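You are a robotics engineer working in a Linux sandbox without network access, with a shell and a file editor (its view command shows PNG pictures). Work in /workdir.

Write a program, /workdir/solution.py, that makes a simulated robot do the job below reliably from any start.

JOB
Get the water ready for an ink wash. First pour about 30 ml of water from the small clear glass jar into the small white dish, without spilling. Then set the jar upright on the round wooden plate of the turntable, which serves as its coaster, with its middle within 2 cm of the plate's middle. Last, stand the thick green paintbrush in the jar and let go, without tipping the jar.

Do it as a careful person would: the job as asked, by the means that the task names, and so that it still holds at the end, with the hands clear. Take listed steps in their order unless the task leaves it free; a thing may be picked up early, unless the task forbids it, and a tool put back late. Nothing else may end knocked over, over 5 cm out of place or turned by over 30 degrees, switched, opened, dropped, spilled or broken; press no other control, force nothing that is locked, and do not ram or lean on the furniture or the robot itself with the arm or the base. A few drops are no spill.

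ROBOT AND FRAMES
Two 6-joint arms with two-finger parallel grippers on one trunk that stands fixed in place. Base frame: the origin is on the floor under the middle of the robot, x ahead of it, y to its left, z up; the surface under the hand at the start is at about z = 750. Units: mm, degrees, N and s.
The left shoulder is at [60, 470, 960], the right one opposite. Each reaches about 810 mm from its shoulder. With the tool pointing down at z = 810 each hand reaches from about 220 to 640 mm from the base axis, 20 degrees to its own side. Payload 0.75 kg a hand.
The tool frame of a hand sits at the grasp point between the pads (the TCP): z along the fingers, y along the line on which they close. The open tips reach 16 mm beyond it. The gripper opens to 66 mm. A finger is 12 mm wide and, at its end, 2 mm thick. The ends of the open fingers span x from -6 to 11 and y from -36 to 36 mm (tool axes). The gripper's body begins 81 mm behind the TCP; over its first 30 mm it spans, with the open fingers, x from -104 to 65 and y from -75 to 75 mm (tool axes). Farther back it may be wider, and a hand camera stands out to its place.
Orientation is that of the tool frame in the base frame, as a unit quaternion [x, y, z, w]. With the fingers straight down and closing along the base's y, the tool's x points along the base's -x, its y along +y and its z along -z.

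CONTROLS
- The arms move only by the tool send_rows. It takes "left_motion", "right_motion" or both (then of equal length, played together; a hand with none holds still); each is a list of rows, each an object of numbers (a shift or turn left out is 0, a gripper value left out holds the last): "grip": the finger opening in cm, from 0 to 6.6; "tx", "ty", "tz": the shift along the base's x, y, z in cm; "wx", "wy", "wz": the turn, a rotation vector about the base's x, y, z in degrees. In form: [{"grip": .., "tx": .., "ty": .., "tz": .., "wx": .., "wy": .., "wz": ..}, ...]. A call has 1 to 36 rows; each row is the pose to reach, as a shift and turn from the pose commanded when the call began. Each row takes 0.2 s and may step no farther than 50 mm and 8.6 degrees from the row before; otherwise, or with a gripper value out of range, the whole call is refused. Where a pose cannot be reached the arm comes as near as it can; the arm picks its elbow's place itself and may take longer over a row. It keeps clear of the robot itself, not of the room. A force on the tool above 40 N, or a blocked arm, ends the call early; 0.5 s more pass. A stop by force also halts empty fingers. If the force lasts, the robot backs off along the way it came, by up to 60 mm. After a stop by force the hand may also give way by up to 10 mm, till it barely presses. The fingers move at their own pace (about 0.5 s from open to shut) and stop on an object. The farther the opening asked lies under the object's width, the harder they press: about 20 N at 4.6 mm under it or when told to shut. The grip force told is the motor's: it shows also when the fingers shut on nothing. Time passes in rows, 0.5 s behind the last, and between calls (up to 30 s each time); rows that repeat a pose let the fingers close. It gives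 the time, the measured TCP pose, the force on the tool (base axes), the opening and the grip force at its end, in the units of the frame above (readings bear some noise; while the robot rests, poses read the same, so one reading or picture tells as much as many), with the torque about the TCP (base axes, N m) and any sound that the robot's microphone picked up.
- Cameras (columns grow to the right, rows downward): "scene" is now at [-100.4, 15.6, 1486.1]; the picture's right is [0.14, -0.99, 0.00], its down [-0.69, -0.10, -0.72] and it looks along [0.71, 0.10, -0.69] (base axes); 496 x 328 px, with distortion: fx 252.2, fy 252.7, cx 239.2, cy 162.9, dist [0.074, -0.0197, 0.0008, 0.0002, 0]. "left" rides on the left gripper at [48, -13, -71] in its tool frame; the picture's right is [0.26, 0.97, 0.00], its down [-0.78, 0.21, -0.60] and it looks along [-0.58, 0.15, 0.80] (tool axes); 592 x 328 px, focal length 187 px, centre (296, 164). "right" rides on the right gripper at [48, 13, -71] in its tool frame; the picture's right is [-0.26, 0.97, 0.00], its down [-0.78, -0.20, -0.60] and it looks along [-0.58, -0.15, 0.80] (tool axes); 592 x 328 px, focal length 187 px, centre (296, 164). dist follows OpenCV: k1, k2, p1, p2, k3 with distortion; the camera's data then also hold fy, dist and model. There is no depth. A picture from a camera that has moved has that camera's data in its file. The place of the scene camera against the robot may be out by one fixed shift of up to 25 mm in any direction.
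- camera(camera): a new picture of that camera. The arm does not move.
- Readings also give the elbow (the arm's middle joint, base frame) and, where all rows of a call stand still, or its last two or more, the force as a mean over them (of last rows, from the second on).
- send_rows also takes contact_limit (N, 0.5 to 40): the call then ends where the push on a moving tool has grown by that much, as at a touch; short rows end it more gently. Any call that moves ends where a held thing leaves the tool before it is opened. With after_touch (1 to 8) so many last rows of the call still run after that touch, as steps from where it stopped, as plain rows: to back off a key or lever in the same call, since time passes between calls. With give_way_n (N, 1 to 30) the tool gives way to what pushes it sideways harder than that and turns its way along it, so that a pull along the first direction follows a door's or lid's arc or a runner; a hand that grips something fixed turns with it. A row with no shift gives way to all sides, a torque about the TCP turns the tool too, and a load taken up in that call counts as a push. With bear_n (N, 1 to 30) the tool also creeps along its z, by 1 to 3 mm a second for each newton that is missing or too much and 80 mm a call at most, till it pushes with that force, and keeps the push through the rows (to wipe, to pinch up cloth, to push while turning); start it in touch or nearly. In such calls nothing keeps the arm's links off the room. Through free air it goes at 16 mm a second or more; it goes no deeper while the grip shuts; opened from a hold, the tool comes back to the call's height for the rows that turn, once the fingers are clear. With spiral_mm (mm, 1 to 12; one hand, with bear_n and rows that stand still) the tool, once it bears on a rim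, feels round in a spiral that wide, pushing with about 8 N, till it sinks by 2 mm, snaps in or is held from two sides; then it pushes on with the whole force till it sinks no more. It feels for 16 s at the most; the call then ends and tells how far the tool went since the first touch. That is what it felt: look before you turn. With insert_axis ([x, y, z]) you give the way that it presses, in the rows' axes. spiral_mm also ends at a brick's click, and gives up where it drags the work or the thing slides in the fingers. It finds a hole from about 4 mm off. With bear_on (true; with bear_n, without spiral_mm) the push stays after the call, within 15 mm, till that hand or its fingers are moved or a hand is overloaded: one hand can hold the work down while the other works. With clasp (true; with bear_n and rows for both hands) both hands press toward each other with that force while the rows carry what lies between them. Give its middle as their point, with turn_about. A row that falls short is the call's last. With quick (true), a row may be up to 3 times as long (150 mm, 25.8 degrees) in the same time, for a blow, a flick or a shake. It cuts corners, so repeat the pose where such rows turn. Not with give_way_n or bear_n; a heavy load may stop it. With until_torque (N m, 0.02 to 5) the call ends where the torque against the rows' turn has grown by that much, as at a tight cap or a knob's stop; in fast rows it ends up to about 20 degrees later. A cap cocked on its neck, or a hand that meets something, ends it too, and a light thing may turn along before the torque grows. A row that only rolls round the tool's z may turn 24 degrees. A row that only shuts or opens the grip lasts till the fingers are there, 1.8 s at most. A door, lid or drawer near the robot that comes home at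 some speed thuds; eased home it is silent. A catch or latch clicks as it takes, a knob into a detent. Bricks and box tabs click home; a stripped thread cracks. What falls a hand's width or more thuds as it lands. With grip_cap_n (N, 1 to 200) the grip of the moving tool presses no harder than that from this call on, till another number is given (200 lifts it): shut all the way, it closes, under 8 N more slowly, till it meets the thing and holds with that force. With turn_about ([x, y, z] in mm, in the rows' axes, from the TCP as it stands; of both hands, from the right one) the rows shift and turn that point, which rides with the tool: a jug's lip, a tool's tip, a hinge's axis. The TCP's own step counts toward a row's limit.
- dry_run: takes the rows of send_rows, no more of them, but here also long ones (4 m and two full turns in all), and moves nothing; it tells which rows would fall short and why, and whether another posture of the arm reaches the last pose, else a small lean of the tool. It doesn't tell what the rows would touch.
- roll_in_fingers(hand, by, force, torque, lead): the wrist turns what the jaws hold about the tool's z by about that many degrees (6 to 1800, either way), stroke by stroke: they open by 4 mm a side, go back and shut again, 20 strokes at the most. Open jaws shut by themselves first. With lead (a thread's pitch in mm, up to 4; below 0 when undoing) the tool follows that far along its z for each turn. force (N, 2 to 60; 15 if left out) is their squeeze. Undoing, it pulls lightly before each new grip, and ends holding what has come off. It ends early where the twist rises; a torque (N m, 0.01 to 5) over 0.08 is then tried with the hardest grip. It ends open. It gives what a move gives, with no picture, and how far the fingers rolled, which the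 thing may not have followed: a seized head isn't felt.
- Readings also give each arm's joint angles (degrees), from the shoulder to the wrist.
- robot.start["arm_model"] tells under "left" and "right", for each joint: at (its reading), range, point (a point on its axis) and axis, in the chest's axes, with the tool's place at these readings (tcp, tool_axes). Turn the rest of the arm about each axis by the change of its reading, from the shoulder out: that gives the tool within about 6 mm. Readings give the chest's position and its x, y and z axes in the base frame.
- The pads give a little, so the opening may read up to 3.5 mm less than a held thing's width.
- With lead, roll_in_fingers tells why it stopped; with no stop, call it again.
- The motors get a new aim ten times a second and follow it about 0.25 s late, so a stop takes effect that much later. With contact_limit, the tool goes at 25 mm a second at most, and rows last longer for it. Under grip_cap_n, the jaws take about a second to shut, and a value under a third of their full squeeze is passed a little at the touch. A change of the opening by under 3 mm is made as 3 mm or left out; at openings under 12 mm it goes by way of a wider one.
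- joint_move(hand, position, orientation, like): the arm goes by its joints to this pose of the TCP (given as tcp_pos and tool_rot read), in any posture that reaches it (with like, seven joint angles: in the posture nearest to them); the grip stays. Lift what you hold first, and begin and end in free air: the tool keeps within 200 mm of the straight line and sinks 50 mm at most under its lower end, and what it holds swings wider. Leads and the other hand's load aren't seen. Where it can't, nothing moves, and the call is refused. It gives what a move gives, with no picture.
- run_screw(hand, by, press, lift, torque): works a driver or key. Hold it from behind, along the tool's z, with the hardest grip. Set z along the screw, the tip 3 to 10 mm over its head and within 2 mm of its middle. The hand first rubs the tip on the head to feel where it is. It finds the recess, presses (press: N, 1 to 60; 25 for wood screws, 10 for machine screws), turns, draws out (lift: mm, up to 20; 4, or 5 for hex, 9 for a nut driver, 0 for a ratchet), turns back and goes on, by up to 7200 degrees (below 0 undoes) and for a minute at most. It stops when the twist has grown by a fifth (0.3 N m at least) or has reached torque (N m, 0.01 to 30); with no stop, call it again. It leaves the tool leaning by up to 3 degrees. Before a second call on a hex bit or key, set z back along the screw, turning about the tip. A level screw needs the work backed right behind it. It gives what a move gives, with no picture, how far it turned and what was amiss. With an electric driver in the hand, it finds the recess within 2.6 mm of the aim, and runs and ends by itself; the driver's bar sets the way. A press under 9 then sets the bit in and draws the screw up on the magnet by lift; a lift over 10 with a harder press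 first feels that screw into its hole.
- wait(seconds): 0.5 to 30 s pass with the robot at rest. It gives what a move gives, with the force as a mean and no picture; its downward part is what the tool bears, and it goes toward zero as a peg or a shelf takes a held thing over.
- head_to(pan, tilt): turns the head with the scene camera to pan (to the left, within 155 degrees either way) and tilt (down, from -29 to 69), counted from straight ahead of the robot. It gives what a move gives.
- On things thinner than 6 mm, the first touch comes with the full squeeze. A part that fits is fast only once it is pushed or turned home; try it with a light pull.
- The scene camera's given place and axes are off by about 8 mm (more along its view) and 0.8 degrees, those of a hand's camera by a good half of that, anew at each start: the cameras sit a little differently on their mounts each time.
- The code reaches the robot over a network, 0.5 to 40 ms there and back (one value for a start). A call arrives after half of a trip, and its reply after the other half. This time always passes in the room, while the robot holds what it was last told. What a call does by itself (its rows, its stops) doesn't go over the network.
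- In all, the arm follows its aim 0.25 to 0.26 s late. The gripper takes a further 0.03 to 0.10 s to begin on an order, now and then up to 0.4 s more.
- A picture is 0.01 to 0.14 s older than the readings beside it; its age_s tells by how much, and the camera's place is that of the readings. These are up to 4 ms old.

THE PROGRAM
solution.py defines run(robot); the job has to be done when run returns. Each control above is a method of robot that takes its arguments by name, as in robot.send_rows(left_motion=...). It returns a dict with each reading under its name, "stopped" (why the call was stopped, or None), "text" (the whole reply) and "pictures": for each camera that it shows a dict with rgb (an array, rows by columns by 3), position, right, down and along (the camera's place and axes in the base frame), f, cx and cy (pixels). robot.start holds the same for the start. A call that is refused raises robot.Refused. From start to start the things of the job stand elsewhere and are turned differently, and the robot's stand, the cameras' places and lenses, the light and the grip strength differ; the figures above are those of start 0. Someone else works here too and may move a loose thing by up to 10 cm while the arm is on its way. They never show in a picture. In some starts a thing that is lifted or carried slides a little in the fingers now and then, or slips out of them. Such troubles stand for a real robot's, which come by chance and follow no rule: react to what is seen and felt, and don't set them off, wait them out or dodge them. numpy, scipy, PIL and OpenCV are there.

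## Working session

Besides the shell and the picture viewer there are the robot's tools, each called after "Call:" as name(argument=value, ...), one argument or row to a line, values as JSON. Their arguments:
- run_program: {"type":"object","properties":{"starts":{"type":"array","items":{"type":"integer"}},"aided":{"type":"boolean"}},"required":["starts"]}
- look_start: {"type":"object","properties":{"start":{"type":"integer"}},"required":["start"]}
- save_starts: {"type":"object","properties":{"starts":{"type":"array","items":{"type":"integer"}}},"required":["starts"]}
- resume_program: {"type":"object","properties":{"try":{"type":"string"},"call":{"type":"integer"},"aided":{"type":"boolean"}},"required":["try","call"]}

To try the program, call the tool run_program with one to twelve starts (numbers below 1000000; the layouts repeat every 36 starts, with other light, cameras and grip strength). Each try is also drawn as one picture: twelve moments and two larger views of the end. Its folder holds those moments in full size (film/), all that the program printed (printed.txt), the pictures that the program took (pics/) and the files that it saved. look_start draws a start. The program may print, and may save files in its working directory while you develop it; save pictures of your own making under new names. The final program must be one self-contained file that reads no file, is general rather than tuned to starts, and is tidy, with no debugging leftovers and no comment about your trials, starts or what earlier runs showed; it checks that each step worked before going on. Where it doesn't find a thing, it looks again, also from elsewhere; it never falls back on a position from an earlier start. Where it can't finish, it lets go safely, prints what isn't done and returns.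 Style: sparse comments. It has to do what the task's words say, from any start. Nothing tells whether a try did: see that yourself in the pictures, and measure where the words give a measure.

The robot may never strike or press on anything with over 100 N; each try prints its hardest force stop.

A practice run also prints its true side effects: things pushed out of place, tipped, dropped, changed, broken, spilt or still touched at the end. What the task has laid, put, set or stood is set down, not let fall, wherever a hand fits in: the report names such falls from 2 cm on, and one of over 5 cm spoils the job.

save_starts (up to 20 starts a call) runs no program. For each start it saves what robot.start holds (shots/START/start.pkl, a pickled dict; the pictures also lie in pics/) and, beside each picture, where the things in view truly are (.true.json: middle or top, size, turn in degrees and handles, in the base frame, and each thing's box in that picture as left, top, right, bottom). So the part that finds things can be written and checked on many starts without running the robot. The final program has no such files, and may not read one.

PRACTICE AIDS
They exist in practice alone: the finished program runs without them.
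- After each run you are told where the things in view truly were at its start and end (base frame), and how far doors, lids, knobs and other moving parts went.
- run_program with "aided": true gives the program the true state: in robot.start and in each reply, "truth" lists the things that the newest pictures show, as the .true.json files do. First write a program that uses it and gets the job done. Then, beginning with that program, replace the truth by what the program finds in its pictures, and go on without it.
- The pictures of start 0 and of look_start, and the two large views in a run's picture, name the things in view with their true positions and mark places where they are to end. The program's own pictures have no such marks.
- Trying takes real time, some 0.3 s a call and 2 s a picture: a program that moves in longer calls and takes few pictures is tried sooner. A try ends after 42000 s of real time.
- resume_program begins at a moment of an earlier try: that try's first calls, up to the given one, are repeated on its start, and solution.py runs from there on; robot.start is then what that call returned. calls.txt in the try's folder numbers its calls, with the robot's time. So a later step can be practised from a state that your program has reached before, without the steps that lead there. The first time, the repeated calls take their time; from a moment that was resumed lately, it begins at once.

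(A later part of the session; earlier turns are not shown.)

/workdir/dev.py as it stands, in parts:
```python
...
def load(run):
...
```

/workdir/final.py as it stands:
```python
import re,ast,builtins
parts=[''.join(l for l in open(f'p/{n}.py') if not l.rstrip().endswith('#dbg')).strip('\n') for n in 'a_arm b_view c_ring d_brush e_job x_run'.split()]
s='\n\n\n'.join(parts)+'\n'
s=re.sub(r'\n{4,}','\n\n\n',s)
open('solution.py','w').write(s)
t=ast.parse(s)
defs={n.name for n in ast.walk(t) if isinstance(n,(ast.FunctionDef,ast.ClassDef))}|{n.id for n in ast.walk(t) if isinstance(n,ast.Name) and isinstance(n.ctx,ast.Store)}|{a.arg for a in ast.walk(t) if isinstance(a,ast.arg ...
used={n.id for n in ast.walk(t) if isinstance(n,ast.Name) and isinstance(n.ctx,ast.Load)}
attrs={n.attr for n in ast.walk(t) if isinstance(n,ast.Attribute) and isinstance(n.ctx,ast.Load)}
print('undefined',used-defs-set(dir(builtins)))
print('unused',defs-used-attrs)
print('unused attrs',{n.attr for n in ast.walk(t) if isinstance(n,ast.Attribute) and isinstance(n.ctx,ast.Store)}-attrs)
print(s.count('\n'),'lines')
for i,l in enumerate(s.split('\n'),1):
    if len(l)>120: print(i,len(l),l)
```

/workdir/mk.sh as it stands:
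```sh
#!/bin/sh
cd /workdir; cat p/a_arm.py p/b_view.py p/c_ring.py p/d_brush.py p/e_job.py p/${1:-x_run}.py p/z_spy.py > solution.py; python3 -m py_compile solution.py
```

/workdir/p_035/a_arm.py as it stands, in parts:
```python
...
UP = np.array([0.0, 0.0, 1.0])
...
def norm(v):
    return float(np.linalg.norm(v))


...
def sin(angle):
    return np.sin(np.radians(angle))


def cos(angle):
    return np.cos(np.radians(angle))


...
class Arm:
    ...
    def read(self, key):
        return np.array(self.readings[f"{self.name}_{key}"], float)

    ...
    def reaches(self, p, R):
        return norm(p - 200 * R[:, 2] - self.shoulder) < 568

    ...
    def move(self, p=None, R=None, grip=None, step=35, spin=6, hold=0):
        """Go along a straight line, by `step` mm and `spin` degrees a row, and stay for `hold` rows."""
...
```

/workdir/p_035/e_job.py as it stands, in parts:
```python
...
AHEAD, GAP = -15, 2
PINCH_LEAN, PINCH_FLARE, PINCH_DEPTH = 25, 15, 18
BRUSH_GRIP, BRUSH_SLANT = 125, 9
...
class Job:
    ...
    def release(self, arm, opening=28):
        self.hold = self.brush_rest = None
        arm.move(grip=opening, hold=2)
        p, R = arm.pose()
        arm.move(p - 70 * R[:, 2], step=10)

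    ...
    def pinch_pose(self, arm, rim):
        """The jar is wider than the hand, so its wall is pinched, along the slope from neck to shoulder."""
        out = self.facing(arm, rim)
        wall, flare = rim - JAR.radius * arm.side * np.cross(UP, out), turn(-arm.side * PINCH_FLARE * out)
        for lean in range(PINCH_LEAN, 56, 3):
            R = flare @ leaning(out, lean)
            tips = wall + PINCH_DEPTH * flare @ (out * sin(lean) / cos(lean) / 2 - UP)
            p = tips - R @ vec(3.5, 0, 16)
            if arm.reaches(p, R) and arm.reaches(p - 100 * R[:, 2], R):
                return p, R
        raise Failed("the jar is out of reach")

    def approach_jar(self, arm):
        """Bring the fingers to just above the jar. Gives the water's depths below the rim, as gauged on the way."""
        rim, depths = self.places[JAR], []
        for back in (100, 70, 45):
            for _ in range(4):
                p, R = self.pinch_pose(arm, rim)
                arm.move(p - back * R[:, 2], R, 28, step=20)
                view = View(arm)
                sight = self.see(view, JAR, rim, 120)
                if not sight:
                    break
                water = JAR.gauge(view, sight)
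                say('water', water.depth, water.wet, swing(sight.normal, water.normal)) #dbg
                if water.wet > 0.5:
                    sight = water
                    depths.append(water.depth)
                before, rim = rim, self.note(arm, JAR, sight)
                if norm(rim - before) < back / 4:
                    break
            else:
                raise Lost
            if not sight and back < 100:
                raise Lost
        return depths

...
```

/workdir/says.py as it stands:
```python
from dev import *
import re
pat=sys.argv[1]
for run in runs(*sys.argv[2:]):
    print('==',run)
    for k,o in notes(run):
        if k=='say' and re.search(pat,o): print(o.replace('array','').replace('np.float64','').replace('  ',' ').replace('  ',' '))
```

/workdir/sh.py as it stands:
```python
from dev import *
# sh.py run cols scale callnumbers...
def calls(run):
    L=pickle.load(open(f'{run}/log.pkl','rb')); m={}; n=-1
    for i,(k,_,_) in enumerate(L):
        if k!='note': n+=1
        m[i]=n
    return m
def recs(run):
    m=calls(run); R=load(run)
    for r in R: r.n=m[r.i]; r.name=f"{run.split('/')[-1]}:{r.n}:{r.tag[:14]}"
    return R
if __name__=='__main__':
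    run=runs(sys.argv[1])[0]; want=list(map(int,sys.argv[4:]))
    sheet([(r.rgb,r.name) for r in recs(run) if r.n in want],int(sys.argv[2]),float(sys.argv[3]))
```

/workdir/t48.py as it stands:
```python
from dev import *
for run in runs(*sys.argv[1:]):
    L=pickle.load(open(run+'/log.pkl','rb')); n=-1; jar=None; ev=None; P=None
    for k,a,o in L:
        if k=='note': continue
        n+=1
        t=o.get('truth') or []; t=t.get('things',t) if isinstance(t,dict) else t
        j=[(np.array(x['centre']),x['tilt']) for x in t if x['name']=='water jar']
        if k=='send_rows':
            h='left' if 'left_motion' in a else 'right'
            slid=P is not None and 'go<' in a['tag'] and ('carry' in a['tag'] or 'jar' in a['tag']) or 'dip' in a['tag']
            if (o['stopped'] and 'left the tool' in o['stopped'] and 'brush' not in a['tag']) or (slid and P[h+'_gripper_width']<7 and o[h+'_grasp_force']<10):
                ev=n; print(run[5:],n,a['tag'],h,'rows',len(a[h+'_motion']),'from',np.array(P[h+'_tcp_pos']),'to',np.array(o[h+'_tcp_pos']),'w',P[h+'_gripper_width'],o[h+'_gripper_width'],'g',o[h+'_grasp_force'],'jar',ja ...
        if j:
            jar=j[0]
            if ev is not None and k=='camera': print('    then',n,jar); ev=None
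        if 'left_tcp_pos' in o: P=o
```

View /workdir/v/a.png

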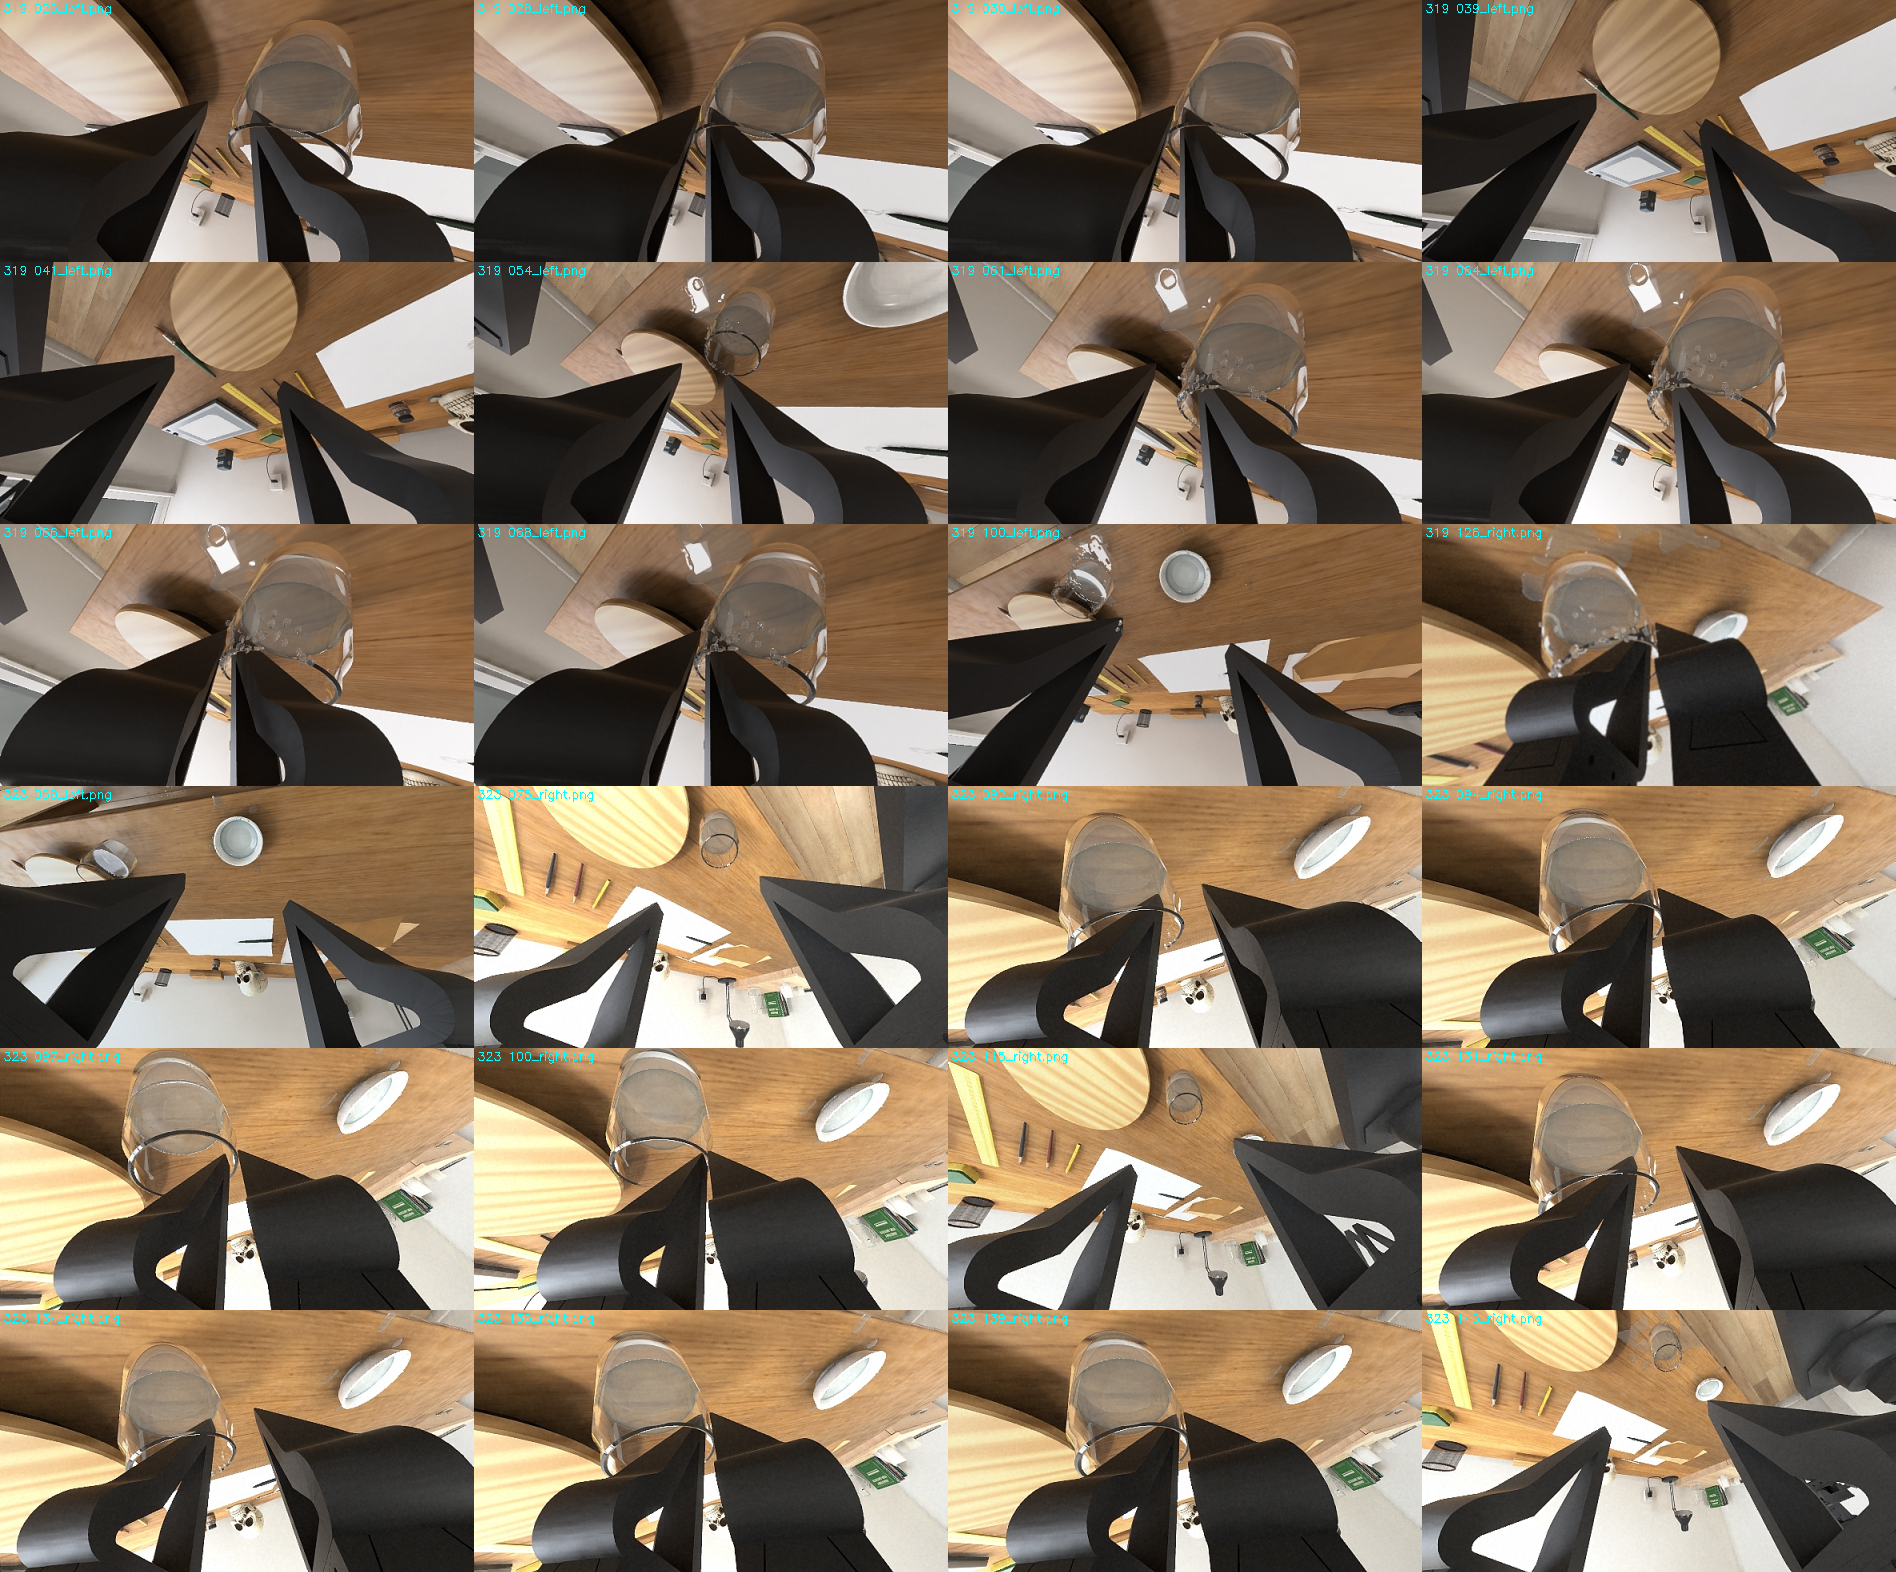

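```bash
cd /workdir && python3 t48.py 017 018 019 02 03 2>&1 | cut -c1-260; cat t50.py; python3 - <<'E'
import json,glob
f=sorted(glob.glob('/workdir/shots/0/pics/*.true.json'))[0]
d=json.load(open(f)); d=d.get('things',d) if isinstance(d,dict) else d
for x in d: print({k:v for k,v in x.items() if k!='box'})
E
```

```text
018_start36 174 park<free_hands left rows 1 from [ 293.5  397.6 1069.9] to [ 293.5  397.6 1069.9] w 66.0 66.0 g 0.1 jar (array([469., -51., 839.]), 0) stopped in row 1  []
    then 179 (array([469., -51., 839.]), 0)
019_start51 32 go<carry left rows 6 from [380.7  76.5 876.1] to [441.  129.1 882. ] w 5.3 0.0 g 21.0 jar (array([400.,  93., 829.]), 1) stopped in row 6  []
    then 37 (array([424., 110., 794.]), 0)
025_start207 27 go<carry left rows 7 from [315.4 103.4 889.4] to [344.6  72.7 888.8] w 4.5 0.0 g 25.6 jar (array([336., 120., 852.]), 1) stopped in row 4  []
    then 32 (array([311.,  62., 794.]), 0)
026_start81 27 go<carry left rows 4 from [461.2  75.3 851.9] to [463.7  72.1 906.4] w 4.5 0.0 g 22.0 jar (array([478.,  95., 809.]), 2) stopped in row 4  []
    then 32 (array([453.,  94., 794.]), 0)
026_start81 112 go<carry right rows 6 from [335.5 105.5 898.3] to [386.3  39.1 906.7] w 4.5 9.0 g 0.2 jar (array([361.,  89., 855.]), 0)  []
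    then 115 (array([402.,  34., 845.]), 15)
026_start87 82 go<carry right rows 4 from [348.8   6.  849.4] to [351.5   8.7 910.2] w 5.2 0.0 g 25.8 jar (array([370.,  -9., 804.]), 3) stopped in row 4  ['heard: thud, thud, thud']
    then 86 (array([ 826., 1115.,   35.]), 90)
029_start103 26 go<carry left rows 2 from [448.6 130.8 846.9] to [451.1 129.4 878.9] w 5.2 0.0 g 25.1 jar (array([469., 157., 805.]), 2) stopped in row 2  []
    then 31 (array([457., 131., 794.]), 0)
029_start109 124 go<carry right rows 4 from [381.2  78.9 853.1] to [383.1  80.  908.1] w 4.2 0.0 g 18.7 jar (array([403.,  64., 809.]), 1) stopped in row 4  []
    then 128 (array([376.,  93., 794.]), 0)
029_start110 78 go<carry right rows 4 from [371.3  67.2 849. ] to [374.3  68.2 898.9] w 4.3 5.9 g 0.1 jar (array([395.,  51., 809.]), 3)  []
    then 79 (array([375.,  74., 802.]), 15)
029_start110 80 go<carry right rows 6 from [374.3  68.2 898.9] to [376.3  67.1 907.2] w 5.9 0.0 g 15.5 jar (array([375.,  74., 802.]), 15) stopped in row 1  []
    then 84 (array([363.,  86., 794.]), 0)
031_start110 80 go<carry right rows 4 from [382.9  78.9 848.2] to [386.6  82.7 907. ] w 4.5 0.0 g 16.3 jar (array([394.,  55., 807.]), 1) stopped in row 4  []
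    then 84 (array([381., 103., 794.]), 0)
031_start303 30 go<carry left rows 6 from [439.6 131.  873.7] to [475.6 160.5 877.1] w 4.6 0.0 g 16.6 jar (array([458., 150., 830.]), 2) stopped in row 4  []
    then 35 (array([440., 117., 794.]), 0)
033_start58 76 go<take_jar right rows 3 from [439.6  36.5 831.5] to [439.1  35.9 841.4] w 5.1 7.4 g 0.4 jar (array([446.,  13., 795.]), 2)  []
    then 77 (array([444.,  17., 795.]), 2)
034_start306 82 go<carry right rows 7 from [391.9 124.  893.2] to [453.7  60.4 905.3] w 6.1 0.0 g 24.5 jar (array([410.,  95., 851.]), 2) stopped in row 7  []
    then 86 (array([441., 118., 794.]), 0)
from sh import *
import re
num=lambda s:[float(x) for x in re.findall(r'-?\d+\.?\d*',s)]
rows=[]
for run in runs(*sys.argv[1:]):
    I=[];H=[]
    def flush():
        if I and len(H)>1: rows.append((I[0][2],run[5:].replace('_start',':'),[i.round(0).tolist() for i in I],[h[0] for h in H[:2]]+[H[-1][0]],[h[1] for h in H[:2]]+[H[-1][1]],[h[2] for h in H[:2]]))
    for k,o in notes(run):
        if '] in ' in o:
            if H: flush(); I=[];H=[]
            v=num(o); I.append(np.array(v[2:5]))
        if 'RECOVER' in o: flush(); I=[];H=[]
        if '] held' in o:
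            v=num(o); H.append((v[4],v[9],v[8]))
    flush()
rows.sort()
z=np.array([r[0] for r in rows]); print(len(rows),'first miss z pct',np.percentile(z,(2,10,50,90,98)))
for r in rows:
    if len(r[2])>1 or r[3][-1]>-5: print(r[1],*r[2],'rimz',r[3],'w',r[4],'tilt',r[5])
one=[r for r in rows if len(r[2])==1]
print('single',len(one),'rimz',np.percentile([r[3][0] for r in one],(0,10,50,90,100)),'end',np.percentile([r[3][2] for r in one],(0,10,50,90,100)))
{'name': 'water jar', 'centre': [446.0, 110.0, 794.0], 'size': [70.0, 70.0, 88.0], 'yaw': -104.0, 'tilt': 0, 'foot_top_z': [750.0, 838.0]}
{'name': 'mixing dish', 'centre': [560.0, 257.0, 765.0], 'size': [90.0, 88.0, 29.0], 'yaw': -76.0, 'tilt': 0, 'foot_top_z': [750.0, 779.0]}
{'name': 'turntable', 'top': [470.0, -50.0, 795.0], 'size': [156.0, 156.0], 'yaw': -90.0}
{'name': 'ink brush', 'centre': [470.0, -200.0, 756.0], 'size': [15.0, 15.0, 190.0], 'yaw': -90.0, 'tilt': 92, 'foot_top_z': [744.0, 769.0]}
{'name': 'turntable plate', 'centre': [470.0, -50.0, 788.0], 'handles': [[364.0, -50.0, 788.0]], 'moves': 'turns', 'axis': [0.0, 0.0, 1.0], 'pivot': [470.0, -50.0, 750.0], 'now': -0.0, 'shut_open': [0.0, 360.0]}
```

```bash
cd /workdir && python3 - <<'E'
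s=open('p/e_job.py').read()
def rep(a,b,n=1):
    global s
    assert s.count(a)==n,(a,s.count(a))
    s=s.replace(a,b)
rep("PINCH_LEAN, PINCH_FLARE, PINCH_DEPTH = 25, 15, 18","PINCH_LEAN, PINCH_FLARE, PINCH_DEPTH = 25, 14, 30")
rep("tips = wall + PINCH_DEPTH * flare @ (out * sin(lean) / cos(lean) / 2 - UP)","tips = wall + flare @ ((PINCH_DEPTH - 11) * sin(lean) / cos(lean) * out - PINCH_DEPTH * UP)")
rep("arm.reaches(p - 100 * R[:, 2], R)","arm.reaches(p - 113 * R[:, 2], R)")
rep("for back in (100, 70, 45):","for back in (113, 83, 58):")
rep("if norm(rim - before) < back / 4:","if norm(rim - before) < back / 5:")
rep("if not sight and back < 100:","if not sight and back < 100:")
rep("arm.move(p - 70 * R[:, 2], step=10)","arm.move(p - 80 * R[:, 2], step=10)")
open('p/e_job.py','w').write(s)
E
grep -n "check_grip\|put_aside\|self.carry" p/e_job.py; ./mk.sh
```

```text
210:        self.check_grip(-1)
248:    def check_grip(self, most):
283:            self.check_grip(most)
292:    def put_aside(self, near, most):
299:        self.carry(goal, most)
331:        self.check_grip(1)
344:        self.carry(dish - 105 * np.cross(UP, self.tip_axis), 1)
352:            self.check_grip(1)
404:            self.put_aside(self.meeting_place(), 6)
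429:        self.put_aside(self.meeting_place(), 6)
445:            self.carry(self.places[PLATE], 6)
614:                self.put_aside(self.rim(), np.inf)
```

Call:
run_program(
  starts=[313,319,323,303],
  aided=true,
)

```text
start 313: the program ran to its end; ended at 236 s after 136 calls; force stops 0; side effects: water jar tipped; spilled 120 ml or g; something was spilt; picture: runs/037_start313/film.png
truly, at the start (base frame, mm): water jar middle [376.0, 141.0, 794.0], turned -30.0 degrees; mixing dish middle [471.0, 328.0, 765.0], turned -146.0 degrees; turntable top [470.0, -100.0, 795.0], turned -90.0 degrees; ink brush middle [470.0, -250.0, 756.0], turned -90.0 degrees; turntable plate middle [470.0, -100.0, 788.0], turned to -0.0 degrees (shut 0.0, open 360.0)
truly, at the end (base frame, mm): water jar middle [445.0, -124.0, 830.0], turned -27.0 degrees; mixing dish middle [471.0, 328.0, 765.0], turned -146.0 degrees; ink brush middle [470.0, -251.0, 756.0], turned -94.0 degrees; turntable plate middle [470.0, -100.0, 788.0], turned to -39.7 degrees (shut 0.0, open 360.0)
truly, parts that move: turntable plate turns from 0 (shut) to 360 (open) degrees: -0 at the start, -39.7 to -0 on the way, -39.7 at the end; dimmer dial turns from 0 (shut) to 240 (open) degrees: 0 at the start, 0 to 0 on the way, 0 at the end; light box switch turns from -10 (shut) to 10 (open) degrees: -10 at the start, -10 to -10 on the way, -10 at the end
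The dish holds about 31 ml.
recover 93 ['place_jar', 'jar_offset']
Stopped: the jar is not to be seen.
Not done: setting the jar on the plate.
Not done: standing the brush in the jar.

start 319: the program ran to its end; ended at 246 s after 171 calls; force stops 2, the hardest at 40 N; side effects: none; picture: runs/037_start319/film.png
truly, at the start (base frame, mm): water jar middle [470.0, 159.0, 794.0], turned -20.0 degrees; mixing dish middle [379.0, 284.0, 765.0], turned -23.0 degrees; turntable top [420.0, -50.0, 795.0], turned -90.0 degrees; ink brush middle [420.0, -200.0, 756.0], turned -90.0 degrees; turntable plate middle [420.0, -50.0, 788.0], turned to -0.0 degrees (shut 0.0, open 360.0)
truly, at the end (base frame, mm): water jar middle [421.0, -48.0, 839.0], turned -49.0 degrees; mixing dish middle [379.0, 284.0, 765.0], turned -23.0 degrees; turntable top [420.0, -51.0, 795.0], turned -96.0 degrees; ink brush middle [417.0, -30.0, 880.0], turned -62.0 degrees
truly, parts that move: turntable plate turns from 0 (shut) to 360 (open) degrees: -0 at the start, -6.3 to 0.6 on the way, -6.3 at the end
The dish holds about 26 ml.
   STOP 80 stopped in row 3 (right hand): the force on the tool passed its limit at 40 N (the readings are from after the stop); the commanded pose is now the measured one
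   STOP 81 stopped in row 3 (right hand): the force on the tool passed its limit at 40 N (the readings are from after the stop); the commanded pose is now the measured one
recover 81 ['place_jar', 'carry', 'go']

start 323: the program ran to its end; ended at 341 s after 231 calls; force stops 0; side effects: none; picture: runs/037_start323/film.png
truly, at the start (base frame, mm): water jar middle [374.0, 143.0, 794.0], turned -133.0 degrees; mixing dish middle [388.0, 323.0, 765.0], turned -150.0 degrees; turntable top [470.0, -100.0, 795.0], turned -90.0 degrees; ink brush middle [470.0, -250.0, 756.0], turned -90.0 degrees; turntable plate middle [470.0, -100.0, 788.0], turned to -0.0 degrees (shut 0.0, open 360.0)
truly, at the end (base frame, mm): water jar middle [467.0, -100.0, 839.0], turned -143.0 degrees; mixing dish middle [388.0, 323.0, 765.0], turned -150.0 degrees; turntable top [470.0, -100.0, 795.0], turned -84.0 degrees; ink brush middle [470.0, -81.0, 880.0], turned -130.0 degrees; turntable plate middle [470.0, -100.0, 788.0], turned to 6.3 degrees (shut 0.0, open 360.0)
truly, parts that move: turntable plate turns from 0 (shut) to 360 (open) degrees: -0 at the start, -0.2 to 6.3 on the way, 6.3 at the end
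The dish holds about 33 ml.
   STOP 176 stopped in row 2 (right hand): the held thing left the tool; the commanded pose is now the measured one
recover 176 ['place_brush', 'go']

start 303: the program ran to its end; ended at 386 s after 259 calls; force stops 0; side effects: spilled 10 ml or g; something was spilt; picture: runs/037_start303/film.png
truly, at the start (base frame, mm): water jar middle [402.0, 96.0, 794.0], turned -1.0 degrees; mixing dish middle [547.0, 302.0, 765.0], turned -78.0 degrees; turntable top [470.0, -150.0, 795.0], turned -90.0 degrees; ink brush middle [470.0, -300.0, 756.0], turned -90.0 degrees; turntable plate middle [470.0, -150.0, 788.0], turned to -0.0 degrees (shut 0.0, open 360.0)
truly, at the end (base frame, mm): water jar middle [509.0, 206.0, 794.0], turned -3.0 degrees; mixing dish middle [547.0, 302.0, 765.0], turned -78.0 degrees; turntable top [470.0, -150.0, 795.0], turned -90.0 degrees; ink brush middle [470.0, -300.0, 756.0], turned -90.0 degrees; turntable plate middle [470.0, -150.0, 788.0], turned to -0.0 degrees (shut 0.0, open 360.0)
truly, parts that move: turntable plate turns from 0 (shut) to 360 (open) degrees: -0 at the start, -0 to -0 on the way, -0 at the end; light box switch turns from -10 (shut) to 10 (open) degrees: -10 at the start, -10 to -10 on the way, -10 at the end; dimmer dial turns from 0 (shut) to 240 (open) degrees: 0 at the start, 0 to 0 on the way, 0 at the end
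   STOP 28 stopped in row 3 (left hand): the held thing left the tool; the commanded pose is now the measured one
recover 28 ['pour', 'dip', 'carry', 'go']
   STOP 59 stopped in row 7 (left hand): the held thing left the tool; the commanded pose is now the measured one
recover 59 ['pour', 'dip', 'carry', 'go']
recover 93 ['pour', 'dip', 'expect_dish', 'watch_dish', 'check_grip']
recover 134 ['pour', 'dip', 'expect_dish']
recover 189 ['pour', 'put_aside', 'carry', 'check_grip']
The dish holds about 63 ml.
Stopped: the jar is not to be seen.
Not done: setting the jar on the plate.
Not done: standing the brush in the jar.
```

```bash
cd /workdir && python3 t48.py 037 | cut -c1-250; for s in 313 319 323 303; do python3 says.py 'held|\] in |put|down|plate [0-9]|RECOV' 037_start$s | cut -c1-175 | sed 's/ File.*raise Lost//' | head -34; done
```

```text
037_start303 28 go<carry left rows 3 from [380.5  72.9 836.9] to [381.   70.7 873.8] w 6.8 0.0 g 16.7 jar (array([396.,  92., 799.]), 8) stopped in row 3  []
    then 33 (array([379.,  66., 794.]), 0)
037_start303 59 go<carry left rows 7 from [356.8  40.2 863.5] to [434.6 103.7 881.7] w 6.8 0.0 g 16.4 jar (array([379.,  66., 833.]), 0) stopped in row 7  []
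    then 64 (array([411.,  73., 794.]), 0)
== runs/037_start313
[21] in 0.69 [-0.1 0. 0.6] [ 0.2 -2.9 0. ] -0.44 [0. 0.1 0.2 3.7 0.2 0.7]
[23] held 0.36 [ -5.2 24.7 -20.7] axis [-21. -15.9 -50.9] tilt 3.73 w 6.40 wet 0.76 40.63 true [[376.0, 136.0, 795.0], 2]
[25] held 0.28 [ -6. 24.4 -20.6] axis [-21.9 -16.4 -50.4] tilt 3.02 w 6.40 wet 0.72 41.20 true [[374.0, 138.0, 806.0], 2]
[28] held 0.36 [ -6.2 24.7 -20.4] axis [-22. -15.7 -50.5] tilt 0.72 w 6.40 wet 0.66 41.13 true [[422.0, 225.0, 834.0], 2]
[30] held 0.61 [ -2.3 27.1 -19.5] axis [-15.3 -11.8 -53.9] tilt 32.66 w 4.80 wet 0.73 40.75 true [[458.0, 275.0, 855.0], 33]
[32] held 0.57 [ -2.4 27.2 -19.4] axis [-15.3 -11.8 -53.9] tilt 43.02 w 4.80 wet 0 None true [[447.0, 265.0, 834.0], 44]
[36] held 0.59 [ -1.3 28. -18.3] axis [-14.7 -11.6 -54.2] tilt 34.98 w 4.60 wet 0.71 43.83 true [[458.0, 275.0, 850.0], 36]
[46] down [-1.1 -0.6 -1.7] 6.89
[46] put [[423.0, 57.0, 796.0], 4]
[70] in 0.57 [-1.6 -1.6 -1.3] [-1.1 -0. 0. ] 0.45 [ 0. -0.3 0.1 3. 1.1 0.7]
[72] held 0.42 [-12.2 -20.1 -35.7] axis [-35.6 34.4 -28.8] tilt 30.14 w 7.00 wet 0.14 55.90 true [[427.0, 63.0, 795.0], 1]
[75] held 0.33 [ -5.9 -17.1 -37. ] axis [-22.4 43.1 -30.3] tilt 35.71 w 5.20 wet 0.14 36.22 true [[429.0, 66.0, 803.0], 11]
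[77] held 0.28 [ -5.7 -16.8 -38.1] axis [-22.4 43.7 -29.6] tilt 1.54 w 5.00 wet 0.25 50.45 true [[418.0, 105.0, 842.0], 43]
[80] held 0.28 [ -6. -16.5 -38.1] axis [-22.7 43.8 -29.2] tilt 0.45 w 5.00 wet 0.17 36.65 true [[473.0, -55.0, 848.0], 45]
[80] plate 0.10 [ 0.2 -5.8 -1.1] [ -3.6 -38.6 50.3]
[85] down [ 2.7 3.4 20.3] 6.73
[85] put [[480.0, -55.0, 848.0], 44]
[93] RECOVER [''] ['attempt', 'work', 'place_jar', 'jar_offset']
== runs/037_start319
[21] in 0.57 [ 3.5 -1.2 0.4] [ 1.8 -2. 0. ] -0.27 [ 0. -0.1 0.2 3. 2.7 -0.6]
[23] held 0.40 [ -1. 24.6 -24.9] axis [-28.7 -15.2 -47.2] tilt 5.84 w 6.70 wet 0.30 39.99 true [[470.0, 152.0, 795.0], 2]
[25] held 0.42 [ -3.8 24.3 -24.4] axis [-17.2 -16. -52.3] tilt 6.51 w 6.70 wet 0.75 43.79 true [[468.0, 154.0, 804.0], 2]
[29] held 0.38 [ -4.5 24.8 -21.9] axis [-19.7 -14.8 -51.7] tilt 2.68 w 6.70 wet 0.66 40.66 true [[317.0, 197.0, 833.0], 5]
[31] held 0.47 [ -6.2 24.9 -22.2] axis [-23.5 -15.2 -50. ] tilt 27.45 w 6.70 wet 0.62 38.57 true [[349.0, 243.0, 851.0], 27]
[33] held 0.47 [ -4.8 24.8 -23.9] axis [-23.5 -15.2 -50. ] tilt 43.54 w 6.70 wet 0 None true [[340.0, 225.0, 827.0], 43]
[35] held 0.40 [ -5.3 24.4 -23.5] axis [-23.5 -15.2 -50. ] tilt 47.96 w 6.40 wet 0 None true [[346.0, 222.0, 810.0], 46]
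[37] held 0.40 [ -2.7 23.7 -27.7] axis [-23.1 -18.5 -49. ] tilt 31.58 w 6.40 wet 0.44 43.31 true [[354.0, 232.0, 852.0], 33]
[40] held 0.69 [ -3.6 24.9 -21.4] axis [-19.2 -14.4 -52. ] tilt 7.71 w 5.40 wet 0.57 41.75 true [[330.0, 182.0, 835.0], 9]
[49] down [ 0.4 -1.6 -3.9] 7.26
[49] put [[340.0, 101.0, 795.0], 2]
[73] in 0.67 [-0.8 1.1 -1.1] [ 1.5 1.1 -0. ] 0.58 [ 0. 0. 0.3 0.1 1.7 -1.4]
[75] held 0.33 [ -3.3 -25.7 -22.7] axis [-20.5 12.5 -52. ] tilt 4.32 w 7.40 wet 0.59 48.45 true [[342.0, 105.0, 794.0], 1]
[78] held 0.36 [ -1.9 -27.7 -19.4] axis [-19. 6.6 -53.7] tilt 8.69 w 6.10 wet 0.54 47.98 true [[341.0, 108.0, 804.0], 9]
[81] RECOVER [''] ['attempt', 'work', 'place_jar', 'carry', 'go']
[87] down [-0.1 -1.6 1.3] 4.94
[87] put [[338.0, 80.0, 794.0], 0]
[107] in 0.72 [-3.3 2.7 0.5] [-0.3 0. 0. ] 0.61 [ 0. -0. 0.4 0.6 1.7 -2.5]
[109] in 0.72 [-1.6 -0.6 0.7] [-0.6 -0.1 0. ] 0.61 [ 0. -0. 0.4 0.6 1.7 -2.5]
[111] held 0.43 [ -6. -24.9 -20.7] axis [-22.3 14.9 -50.7] tilt 1.24 w 7.40 wet 0.68 46.96 true [[337.0, 84.0, 795.0], 1]
[114] held 0.40 [ -2. -28.7 -17.7] axis [-19.8 6.9 -53.3] tilt 7.68 w 6.40 wet 0.57 45.46 true [[335.0, 87.0, 799.0], 8]
[116] held 0.42 [ -1.8 -28.9 -17.6] axis [-17.4 6.8 -54.2] tilt 3.26 w 6.10 wet 0.53 46.89 true [[338.0, 84.0, 860.0], 3]
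[119] held 0.43 [ -1.6 -28.8 -17.2] axis [-18.5 6.4 -53.8] tilt 0.79 w 6.10 wet 0.70 43.74 true [[423.0, -55.0, 858.0], 0]
[119] plate 0.56 [-3.6 5.2 1.7] [-0.2 -0. 35.8]
[126] down [-0.8 3. 1.4] 7.70
[126] put [[420.0, -48.0, 839.0], 1]
[148] down [ 5.2 1.6 -6.5] 4.05
== runs/037_start323
[23] in 0.55 [-0.8 1.2 1. ] [ 0.2 -1.3 0. ] -0.60 [ 0. 0.3 0.3 -2. -0.4 -0.4]
[25] held 0.42 [ -2.2 26.5 -24.1] axis [-22.5 -9.7 -51.8] tilt 4.57 w 6.70 wet 0.62 33.70 true [[373.0, 139.0, 794.0], 1]
[27] held 0.38 [ -1.3 25. -24.4] axis [-20.9 -12. -52. ] tilt 3.26 w 6.70 wet 0.66 33.90 true [[371.0, 140.0, 809.0], 1]
[30] held 0.43 [ -1.1 25.3 -24.3] axis [-21. -11.6 -52.1] tilt 0.35 w 6.70 wet 0.64 33.34 true [[341.0, 229.0, 833.0], 4]
[32] held 0.45 [ -3.1 25.6 -23.5] axis [-20.7 -13.1 -51.8] tilt 26.07 w 6.70 wet 0.76 39.01 true [[373.0, 276.0, 852.0], 25]
[34] held 0.49 [ -2.4 25.4 -23.6] axis [-20.7 -13.1 -51.8] tilt 44.09 w 6.70 wet 0 None true [[361.0, 262.0, 828.0], 43]
[37] held 0.43 [ -5.9 23.6 -22.7] axis [-22.1 -16.9 -50.1] tilt 31.29 w 6.40 wet 0.54 42.58 true [[370.0, 274.0, 853.0], 31]
[48] down [-3. 1.1 0. ] 5.97
[48] put [[390.0, 57.0, 794.0], 0]
[66] in 0.57 [-3.5 2.6 1.6] [-0.1 0.1 0. ] -0.60 [ 0. 0.4 0.2 -2.1 -0.4 -0.6]
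[68] held 0.54 [ -7.3 24.3 -19.1] axis [-24.2 -17.2 -49. ] tilt 3.61 w 6.40 wet 0.69 47.12 true [[387.0, 58.0, 795.0], 2]
[70] held 0.49 [ -6.1 24.7 -19. ] axis [-22.9 -14.5 -50.5] tilt 0.86 w 6.40 wet 0.54 45.21 true [[385.0, 60.0, 806.0], 2]
[74] held 0.56 [ -3.9 25. -21.6] axis [-25.3 -12.9 -49.7] tilt 2.28 w 6.40 wet 0.65 38.61 true [[339.0, 227.0, 838.0], 1]
[76] held 0.49 [ -4.9 25.4 -20.2] axis [-21.7 -14.8 -50.9] tilt 25.96 w 6.40 wet 0.69 47.49 true [[377.0, 276.0, 853.0], 26]
[78] held 0.43 [ -6.5 25.5 -18.7] axis [-21.7 -14.8 -50.9] tilt 46.89 w 6.10 wet 0 None true [[360.0, 264.0, 827.0], 47]
[81] held 0.49 [ -4.5 25. -22. ] axis [-23.2 -15.1 -50.2] tilt 34.94 w 6.10 wet 0.66 46.10 true [[364.0, 275.0, 854.0], 35]
[92] down [-1.8 -0.2 0.4] 5.69
[92] put [[391.0, 55.0, 794.0], 1]
[116] in 0.53 [-3. 0.8 1.1] [-2.4 -0.1 0. ] -1.18 [ 0. 0.4 0.1 -2.8 -0.5 -0.7]
[118] held 0.50 [ -4.6 -27.4 -20.8] axis [-22.2 12.1 -51.4] tilt 2.80 w 7.00 wet 0.76 50.73 true [[392.0, 58.0, 794.0], 0]
[121] held 0.42 [ -1.7 -25.6 -25.5] axis [-24.1 19.2 -48.3] tilt 6.64 w 6.70 wet 0.41 47.94 true [[390.0, 59.0, 806.0], 3]
[125] held 0.42 [ -0.4 -25.3 -27.7] axis [-24.5 20.1 -47.7] tilt 1.32 w 6.70 wet 0.19 41.48 true [[471.0, -93.0, 854.0], 11]
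[125] plate 0.43 [ 4. 2.3 -1.6] [-6.1 -9.4 45. ]
[129] down [ 1.5 3. 11.3] 6.14
[129] put [[479.0, -86.0, 844.0], 12]
[141] in 0.63 [2.2 0.3 0.2] [-3.4 -0.3 0. ] -0.86 [ 0. 0.4 0.1 -2.4 -0.5 -1.5]
[143] held 0.35 [ -3.8 -26.1 -21.4] axis [-21.4 13.7 -51.3] tilt 2.29 w 6.40 wet 0.58 50.45 true [[478.0, -77.0, 840.0], 2]
[146] held 0.42 [ -5.2 -24.7 -19.7] axis [-23.2 14.5 -50.3] tilt 1.12 w 6.40 wet 0.61 48.76 true [[475.0, -75.0, 854.0], 2]
[148] held 0.33 [ -5.5 -24.6 -20. ] axis [-23.4 15.7 -49.9] tilt 1.52 w 6.40 wet 0.50 50.85 true [[461.0, -101.0, 858.0], 1]
[148] plate 0.43 [ 5.6 -0.3 -1.2] [ 2.7 1.1 37.9]
[155] down [ 1.5 1.3 -0.2] 7.24
[155] put [[470.0, -99.0, 839.0], 1]
[173] down [ 1. -1.4 -3.2] 3.12
== runs/037_start303
[23] in 0.59 [-0.7 0.6 -1.8] [-3.1 1.3 0. ] -0.73 [ 0. 0.1 -0. -1.4 1.6 -2.3]
[25] held 0.42 [ -7.3 25.6 -22.6] axis [-23.6 -14. -50.3] tilt 0.48 w 7.60 wet 0.66 45.23 true [[401.0, 93.0, 794.0], 1]
[27] held 0.43 [ -1.9 29. -15.3] axis [-21.1 -6.5 -52.9] tilt 7.78 w 6.80 wet 0.51 39.74 true [[396.0, 92.0, 799.0], 8]
[28] RECOVER [''] ['attempt', 'work', 'pour', 'dip', 'carry', 'go']
[51] in 0.57 [ 3.1 -3.5 -2.1] [ 1.5 -1.4 0. ] -1.16 [ 0. 0.1 0. -1.2 1.8 -2.2]
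[53] in 0.59 [ 3.7 -2.3 -0.4] [-0.2 -0.9 0. ] -1.16 [ 0. 0.1 0. -1.2 1.8 -2.2]
[55] held 0.56 [ -2.9 24.3 -26.7] axis [-22.3 -11.5 -51.5] tilt 2.91 w 7.60 wet 0.60 36.12 true [[378.0, 61.0, 794.0], 0]
[57] held 0.56 [ -0.3 28.9 -19.1] axis [-19.7 -5.2 -53.5] tilt 9.70 w 6.80 wet 0.63 38.16 true [[375.0, 60.0, 799.0], 9]
[59] RECOVER [''] ['attempt', 'work', 'pour', 'dip', 'carry', 'go']
[82] in 0.63 [ 0.2 -2.2 -0.3] [ 2.9 -3.1 0. ] -0.20 [ 0. 0.1 -0.1 -1.1 2. -2.7]
[84] held 0.45 [ -5.3 24.1 -20.7] axis [-22.9 -16.4 -49.9] tilt 2.63 w 6.80 wet 0.66 42.81 true [[410.0, 71.0, 795.0], 2]
[87] held 0.56 [ -4.1 27.4 -18.9] axis [-22.3 -9.9 -51.9] tilt 4.13 w 6.10 wet 0.55 41.76 true [[410.0, 71.0, 806.0], 3]
[90] held 0.45 [ 4.4 27.4 -2.2] axis [-23.1 -12.5 -50.9] tilt 3.10 w 3.40 wet 0.40 45.30 true [[461.0, 129.0, 808.0], 5]
[92] held 0.40 [ 3.9 26.4 -2.4] axis [-15.5 -6.4 -54.8] tilt 10.37 w 3.00 wet 0.52 55.83 true [[513.0, 191.0, 820.0], 14]
[93] held 0.38 [ 3.3 27.8 7.1] axis [-20.7 -0.4 -53.4] tilt 12.67 w 3.00 wet 0.52 44.06 true [[514.0, 191.0, 820.0], 14]
[93] RECOVER [''] ['attempt', 'work', 'pour', 'dip', 'expect_dish', 'watch_dish', 'check_grip']
[99] down [-1.7 -1.2 0.4] 6.51
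[99] put [[516.0, 201.0, 795.0], 2]
[123] in 0.64 [ 3.2 -4. -2.1] [ 0.9 -1.7 0. ] -0.18 [ 0. 0.2 -0.1 -1.1 1.9 -2.8]
[125] in 0.68 [-4.4 2. 2.9] [-0.7 -0.2 0. ] -0.18 [ 0. 0.2 -0.1 -1.1 1.9 -2.8]
[127] held 0.56 [ -3.8 24.7 -25.6] axis [-24.6 -11.5 -50.5] tilt 2.35 w 8.00 wet 0.51 42.66 true [[517.0, 197.0, 794.0], 1]
[130] held 0.31 [-1.5 27.6 -2.1] axis [-40.1 -4.3 -40.7] tilt 22.62 w 6.80 wet 0.33 37.33 true [[517.0, 193.0, 802.0], 10]
[134] held 0.36 [ 0.6 26.4 -5.9] axis [-35.1 -4.2 -45.1] tilt 4.46 w 6.80 wet 0.26 47.10 true [[514.0, 206.0, 821.0], 23]
[134] RECOVER [''] ['attempt', 'work', 'pour', 'dip', 'expect_dish']
[146] down [-1.2 0.4 -6.8] 5.11
[146] put [[492.0, 128.0, 802.0], 19]
[170] in 0.69 [-1.5 0.3 0.8] [ 0.3 -0.8 0. ] -0.38 [ 0. 0.2 -0.2 -1. 1.8 -2.8]
[172] held 0.40 [ -1.6 26.1 -23.5] axis [-21.4 -11.8 -51.8] tilt 3.56 w 7.20 wet 0.53 44.12 true [[490.0, 120.0, 794.0], 0]
[175] held 0.45 [ -0.5 29.4 -18.1] axis [-21. -4.2 -53.1] tilt 9.73 w 5.70 wet 0.63 37.31 true [[489.0, 117.0, 802.0], 9]
[177] held 0.36 [ 6.1 25.8 -11.3] axis [-18.5 -21.6 -49.8] tilt 17.78 w 3.80 wet 0.34 45.36 true [[489.0, 116.0, 804.0], 7]
[179] held 0.35 [ 8.1 26.6 -9.1] axis [-23.9 -14.1 -50.1] tilt 8.97 w 3.80 wet 0.22 45.38 true [[505.0, 180.0, 815.0], 24]
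[181] held 0.31 [ 7.8 26.2 -10.4] axis [-24.4 -16.1 -49.3] tilt 25.81 w 3.80 wet 0.20 38.71 true [[538.0, 235.0, 850.0], 42]
[183] held 0.42 [ 3.9 26.8 -2.7] axis [-21.1 -18.2 -50.1] tilt 42.51 w 3.40 wet 0 None true [[532.0, 219.0, 825.0], 54]
```

```bash
cd /workdir && ls && mkdir -p p_037exp && cp p/*.py p_037exp/ && cp p_035/*.py p/ && python3 final.py && diff solution.py final_036.py | head && wc -l p/*.py
```

```text
__pycache__
crop.py
dev.py
ex1.py
ex2.py
ex3.py
ex4.py
ex5.py
ex6.py
final.py
final_030.py
final_036.py
lay.py
lib.py
lip.py
mk.sh
mkp.py
mkx.sh
model0.py
mont.py
p
p_017
p_020
p_025
p_029
p_031
p_035
pics
pk.py
raw.py
rp.py
runs
says.py
see.py
sh.py
shots
show.py
solution.py
start0
summ.py
t1.py
t10.py
t11.py
t12.py
t13.py
t14.py
t15.py
t16.py
t17.py
t18.py
t19.py
t2.py
t20.py
t21.py
t22.py
t23.py
t24.py
t25.py
t26.py
t27.py
t28.py
t29.py
t3.py
t30.py
t31.py
t32.py
t33.py
t34.py
t35.py
t36.py
t37.py
t38.py
t39.py
t4.py
t40.py
t41.py
t42.py
t43.py
t44.py
t45.py
t46.py
t47.py
t48.py
t49.py
t5.py
t50.py
t51.py
t52.py
t53.py
t54.py
t55.py
t56.py
t57.py
t58.py
t59.py
t6.py
t60.py
t7.py
t8.py
t9.py
v
vA.py
vAB.py
vB.py
vC.py
vD.py
vS.py
vS70.py
vS85.py
var.py
vis.py
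wet.py
undefined set()
unused {None, '_', '__init__', 'run'}
unused attrs set()
1155 lines
  199 p/a_arm.py
  101 p/b_view.py
  149 p/c_ring.py
   64 p/d_brush.py
  650 p/e_job.py
  226 p/old_d_jar.py
   22 p/x_data1.py
    8 p/x_data2.py
    7 p/x_pass.py
    8 p/x_pour.py
    6 p/x_resume.py
   15 p/x_run.py
   48 p/z_spy.py
 1503 total
```

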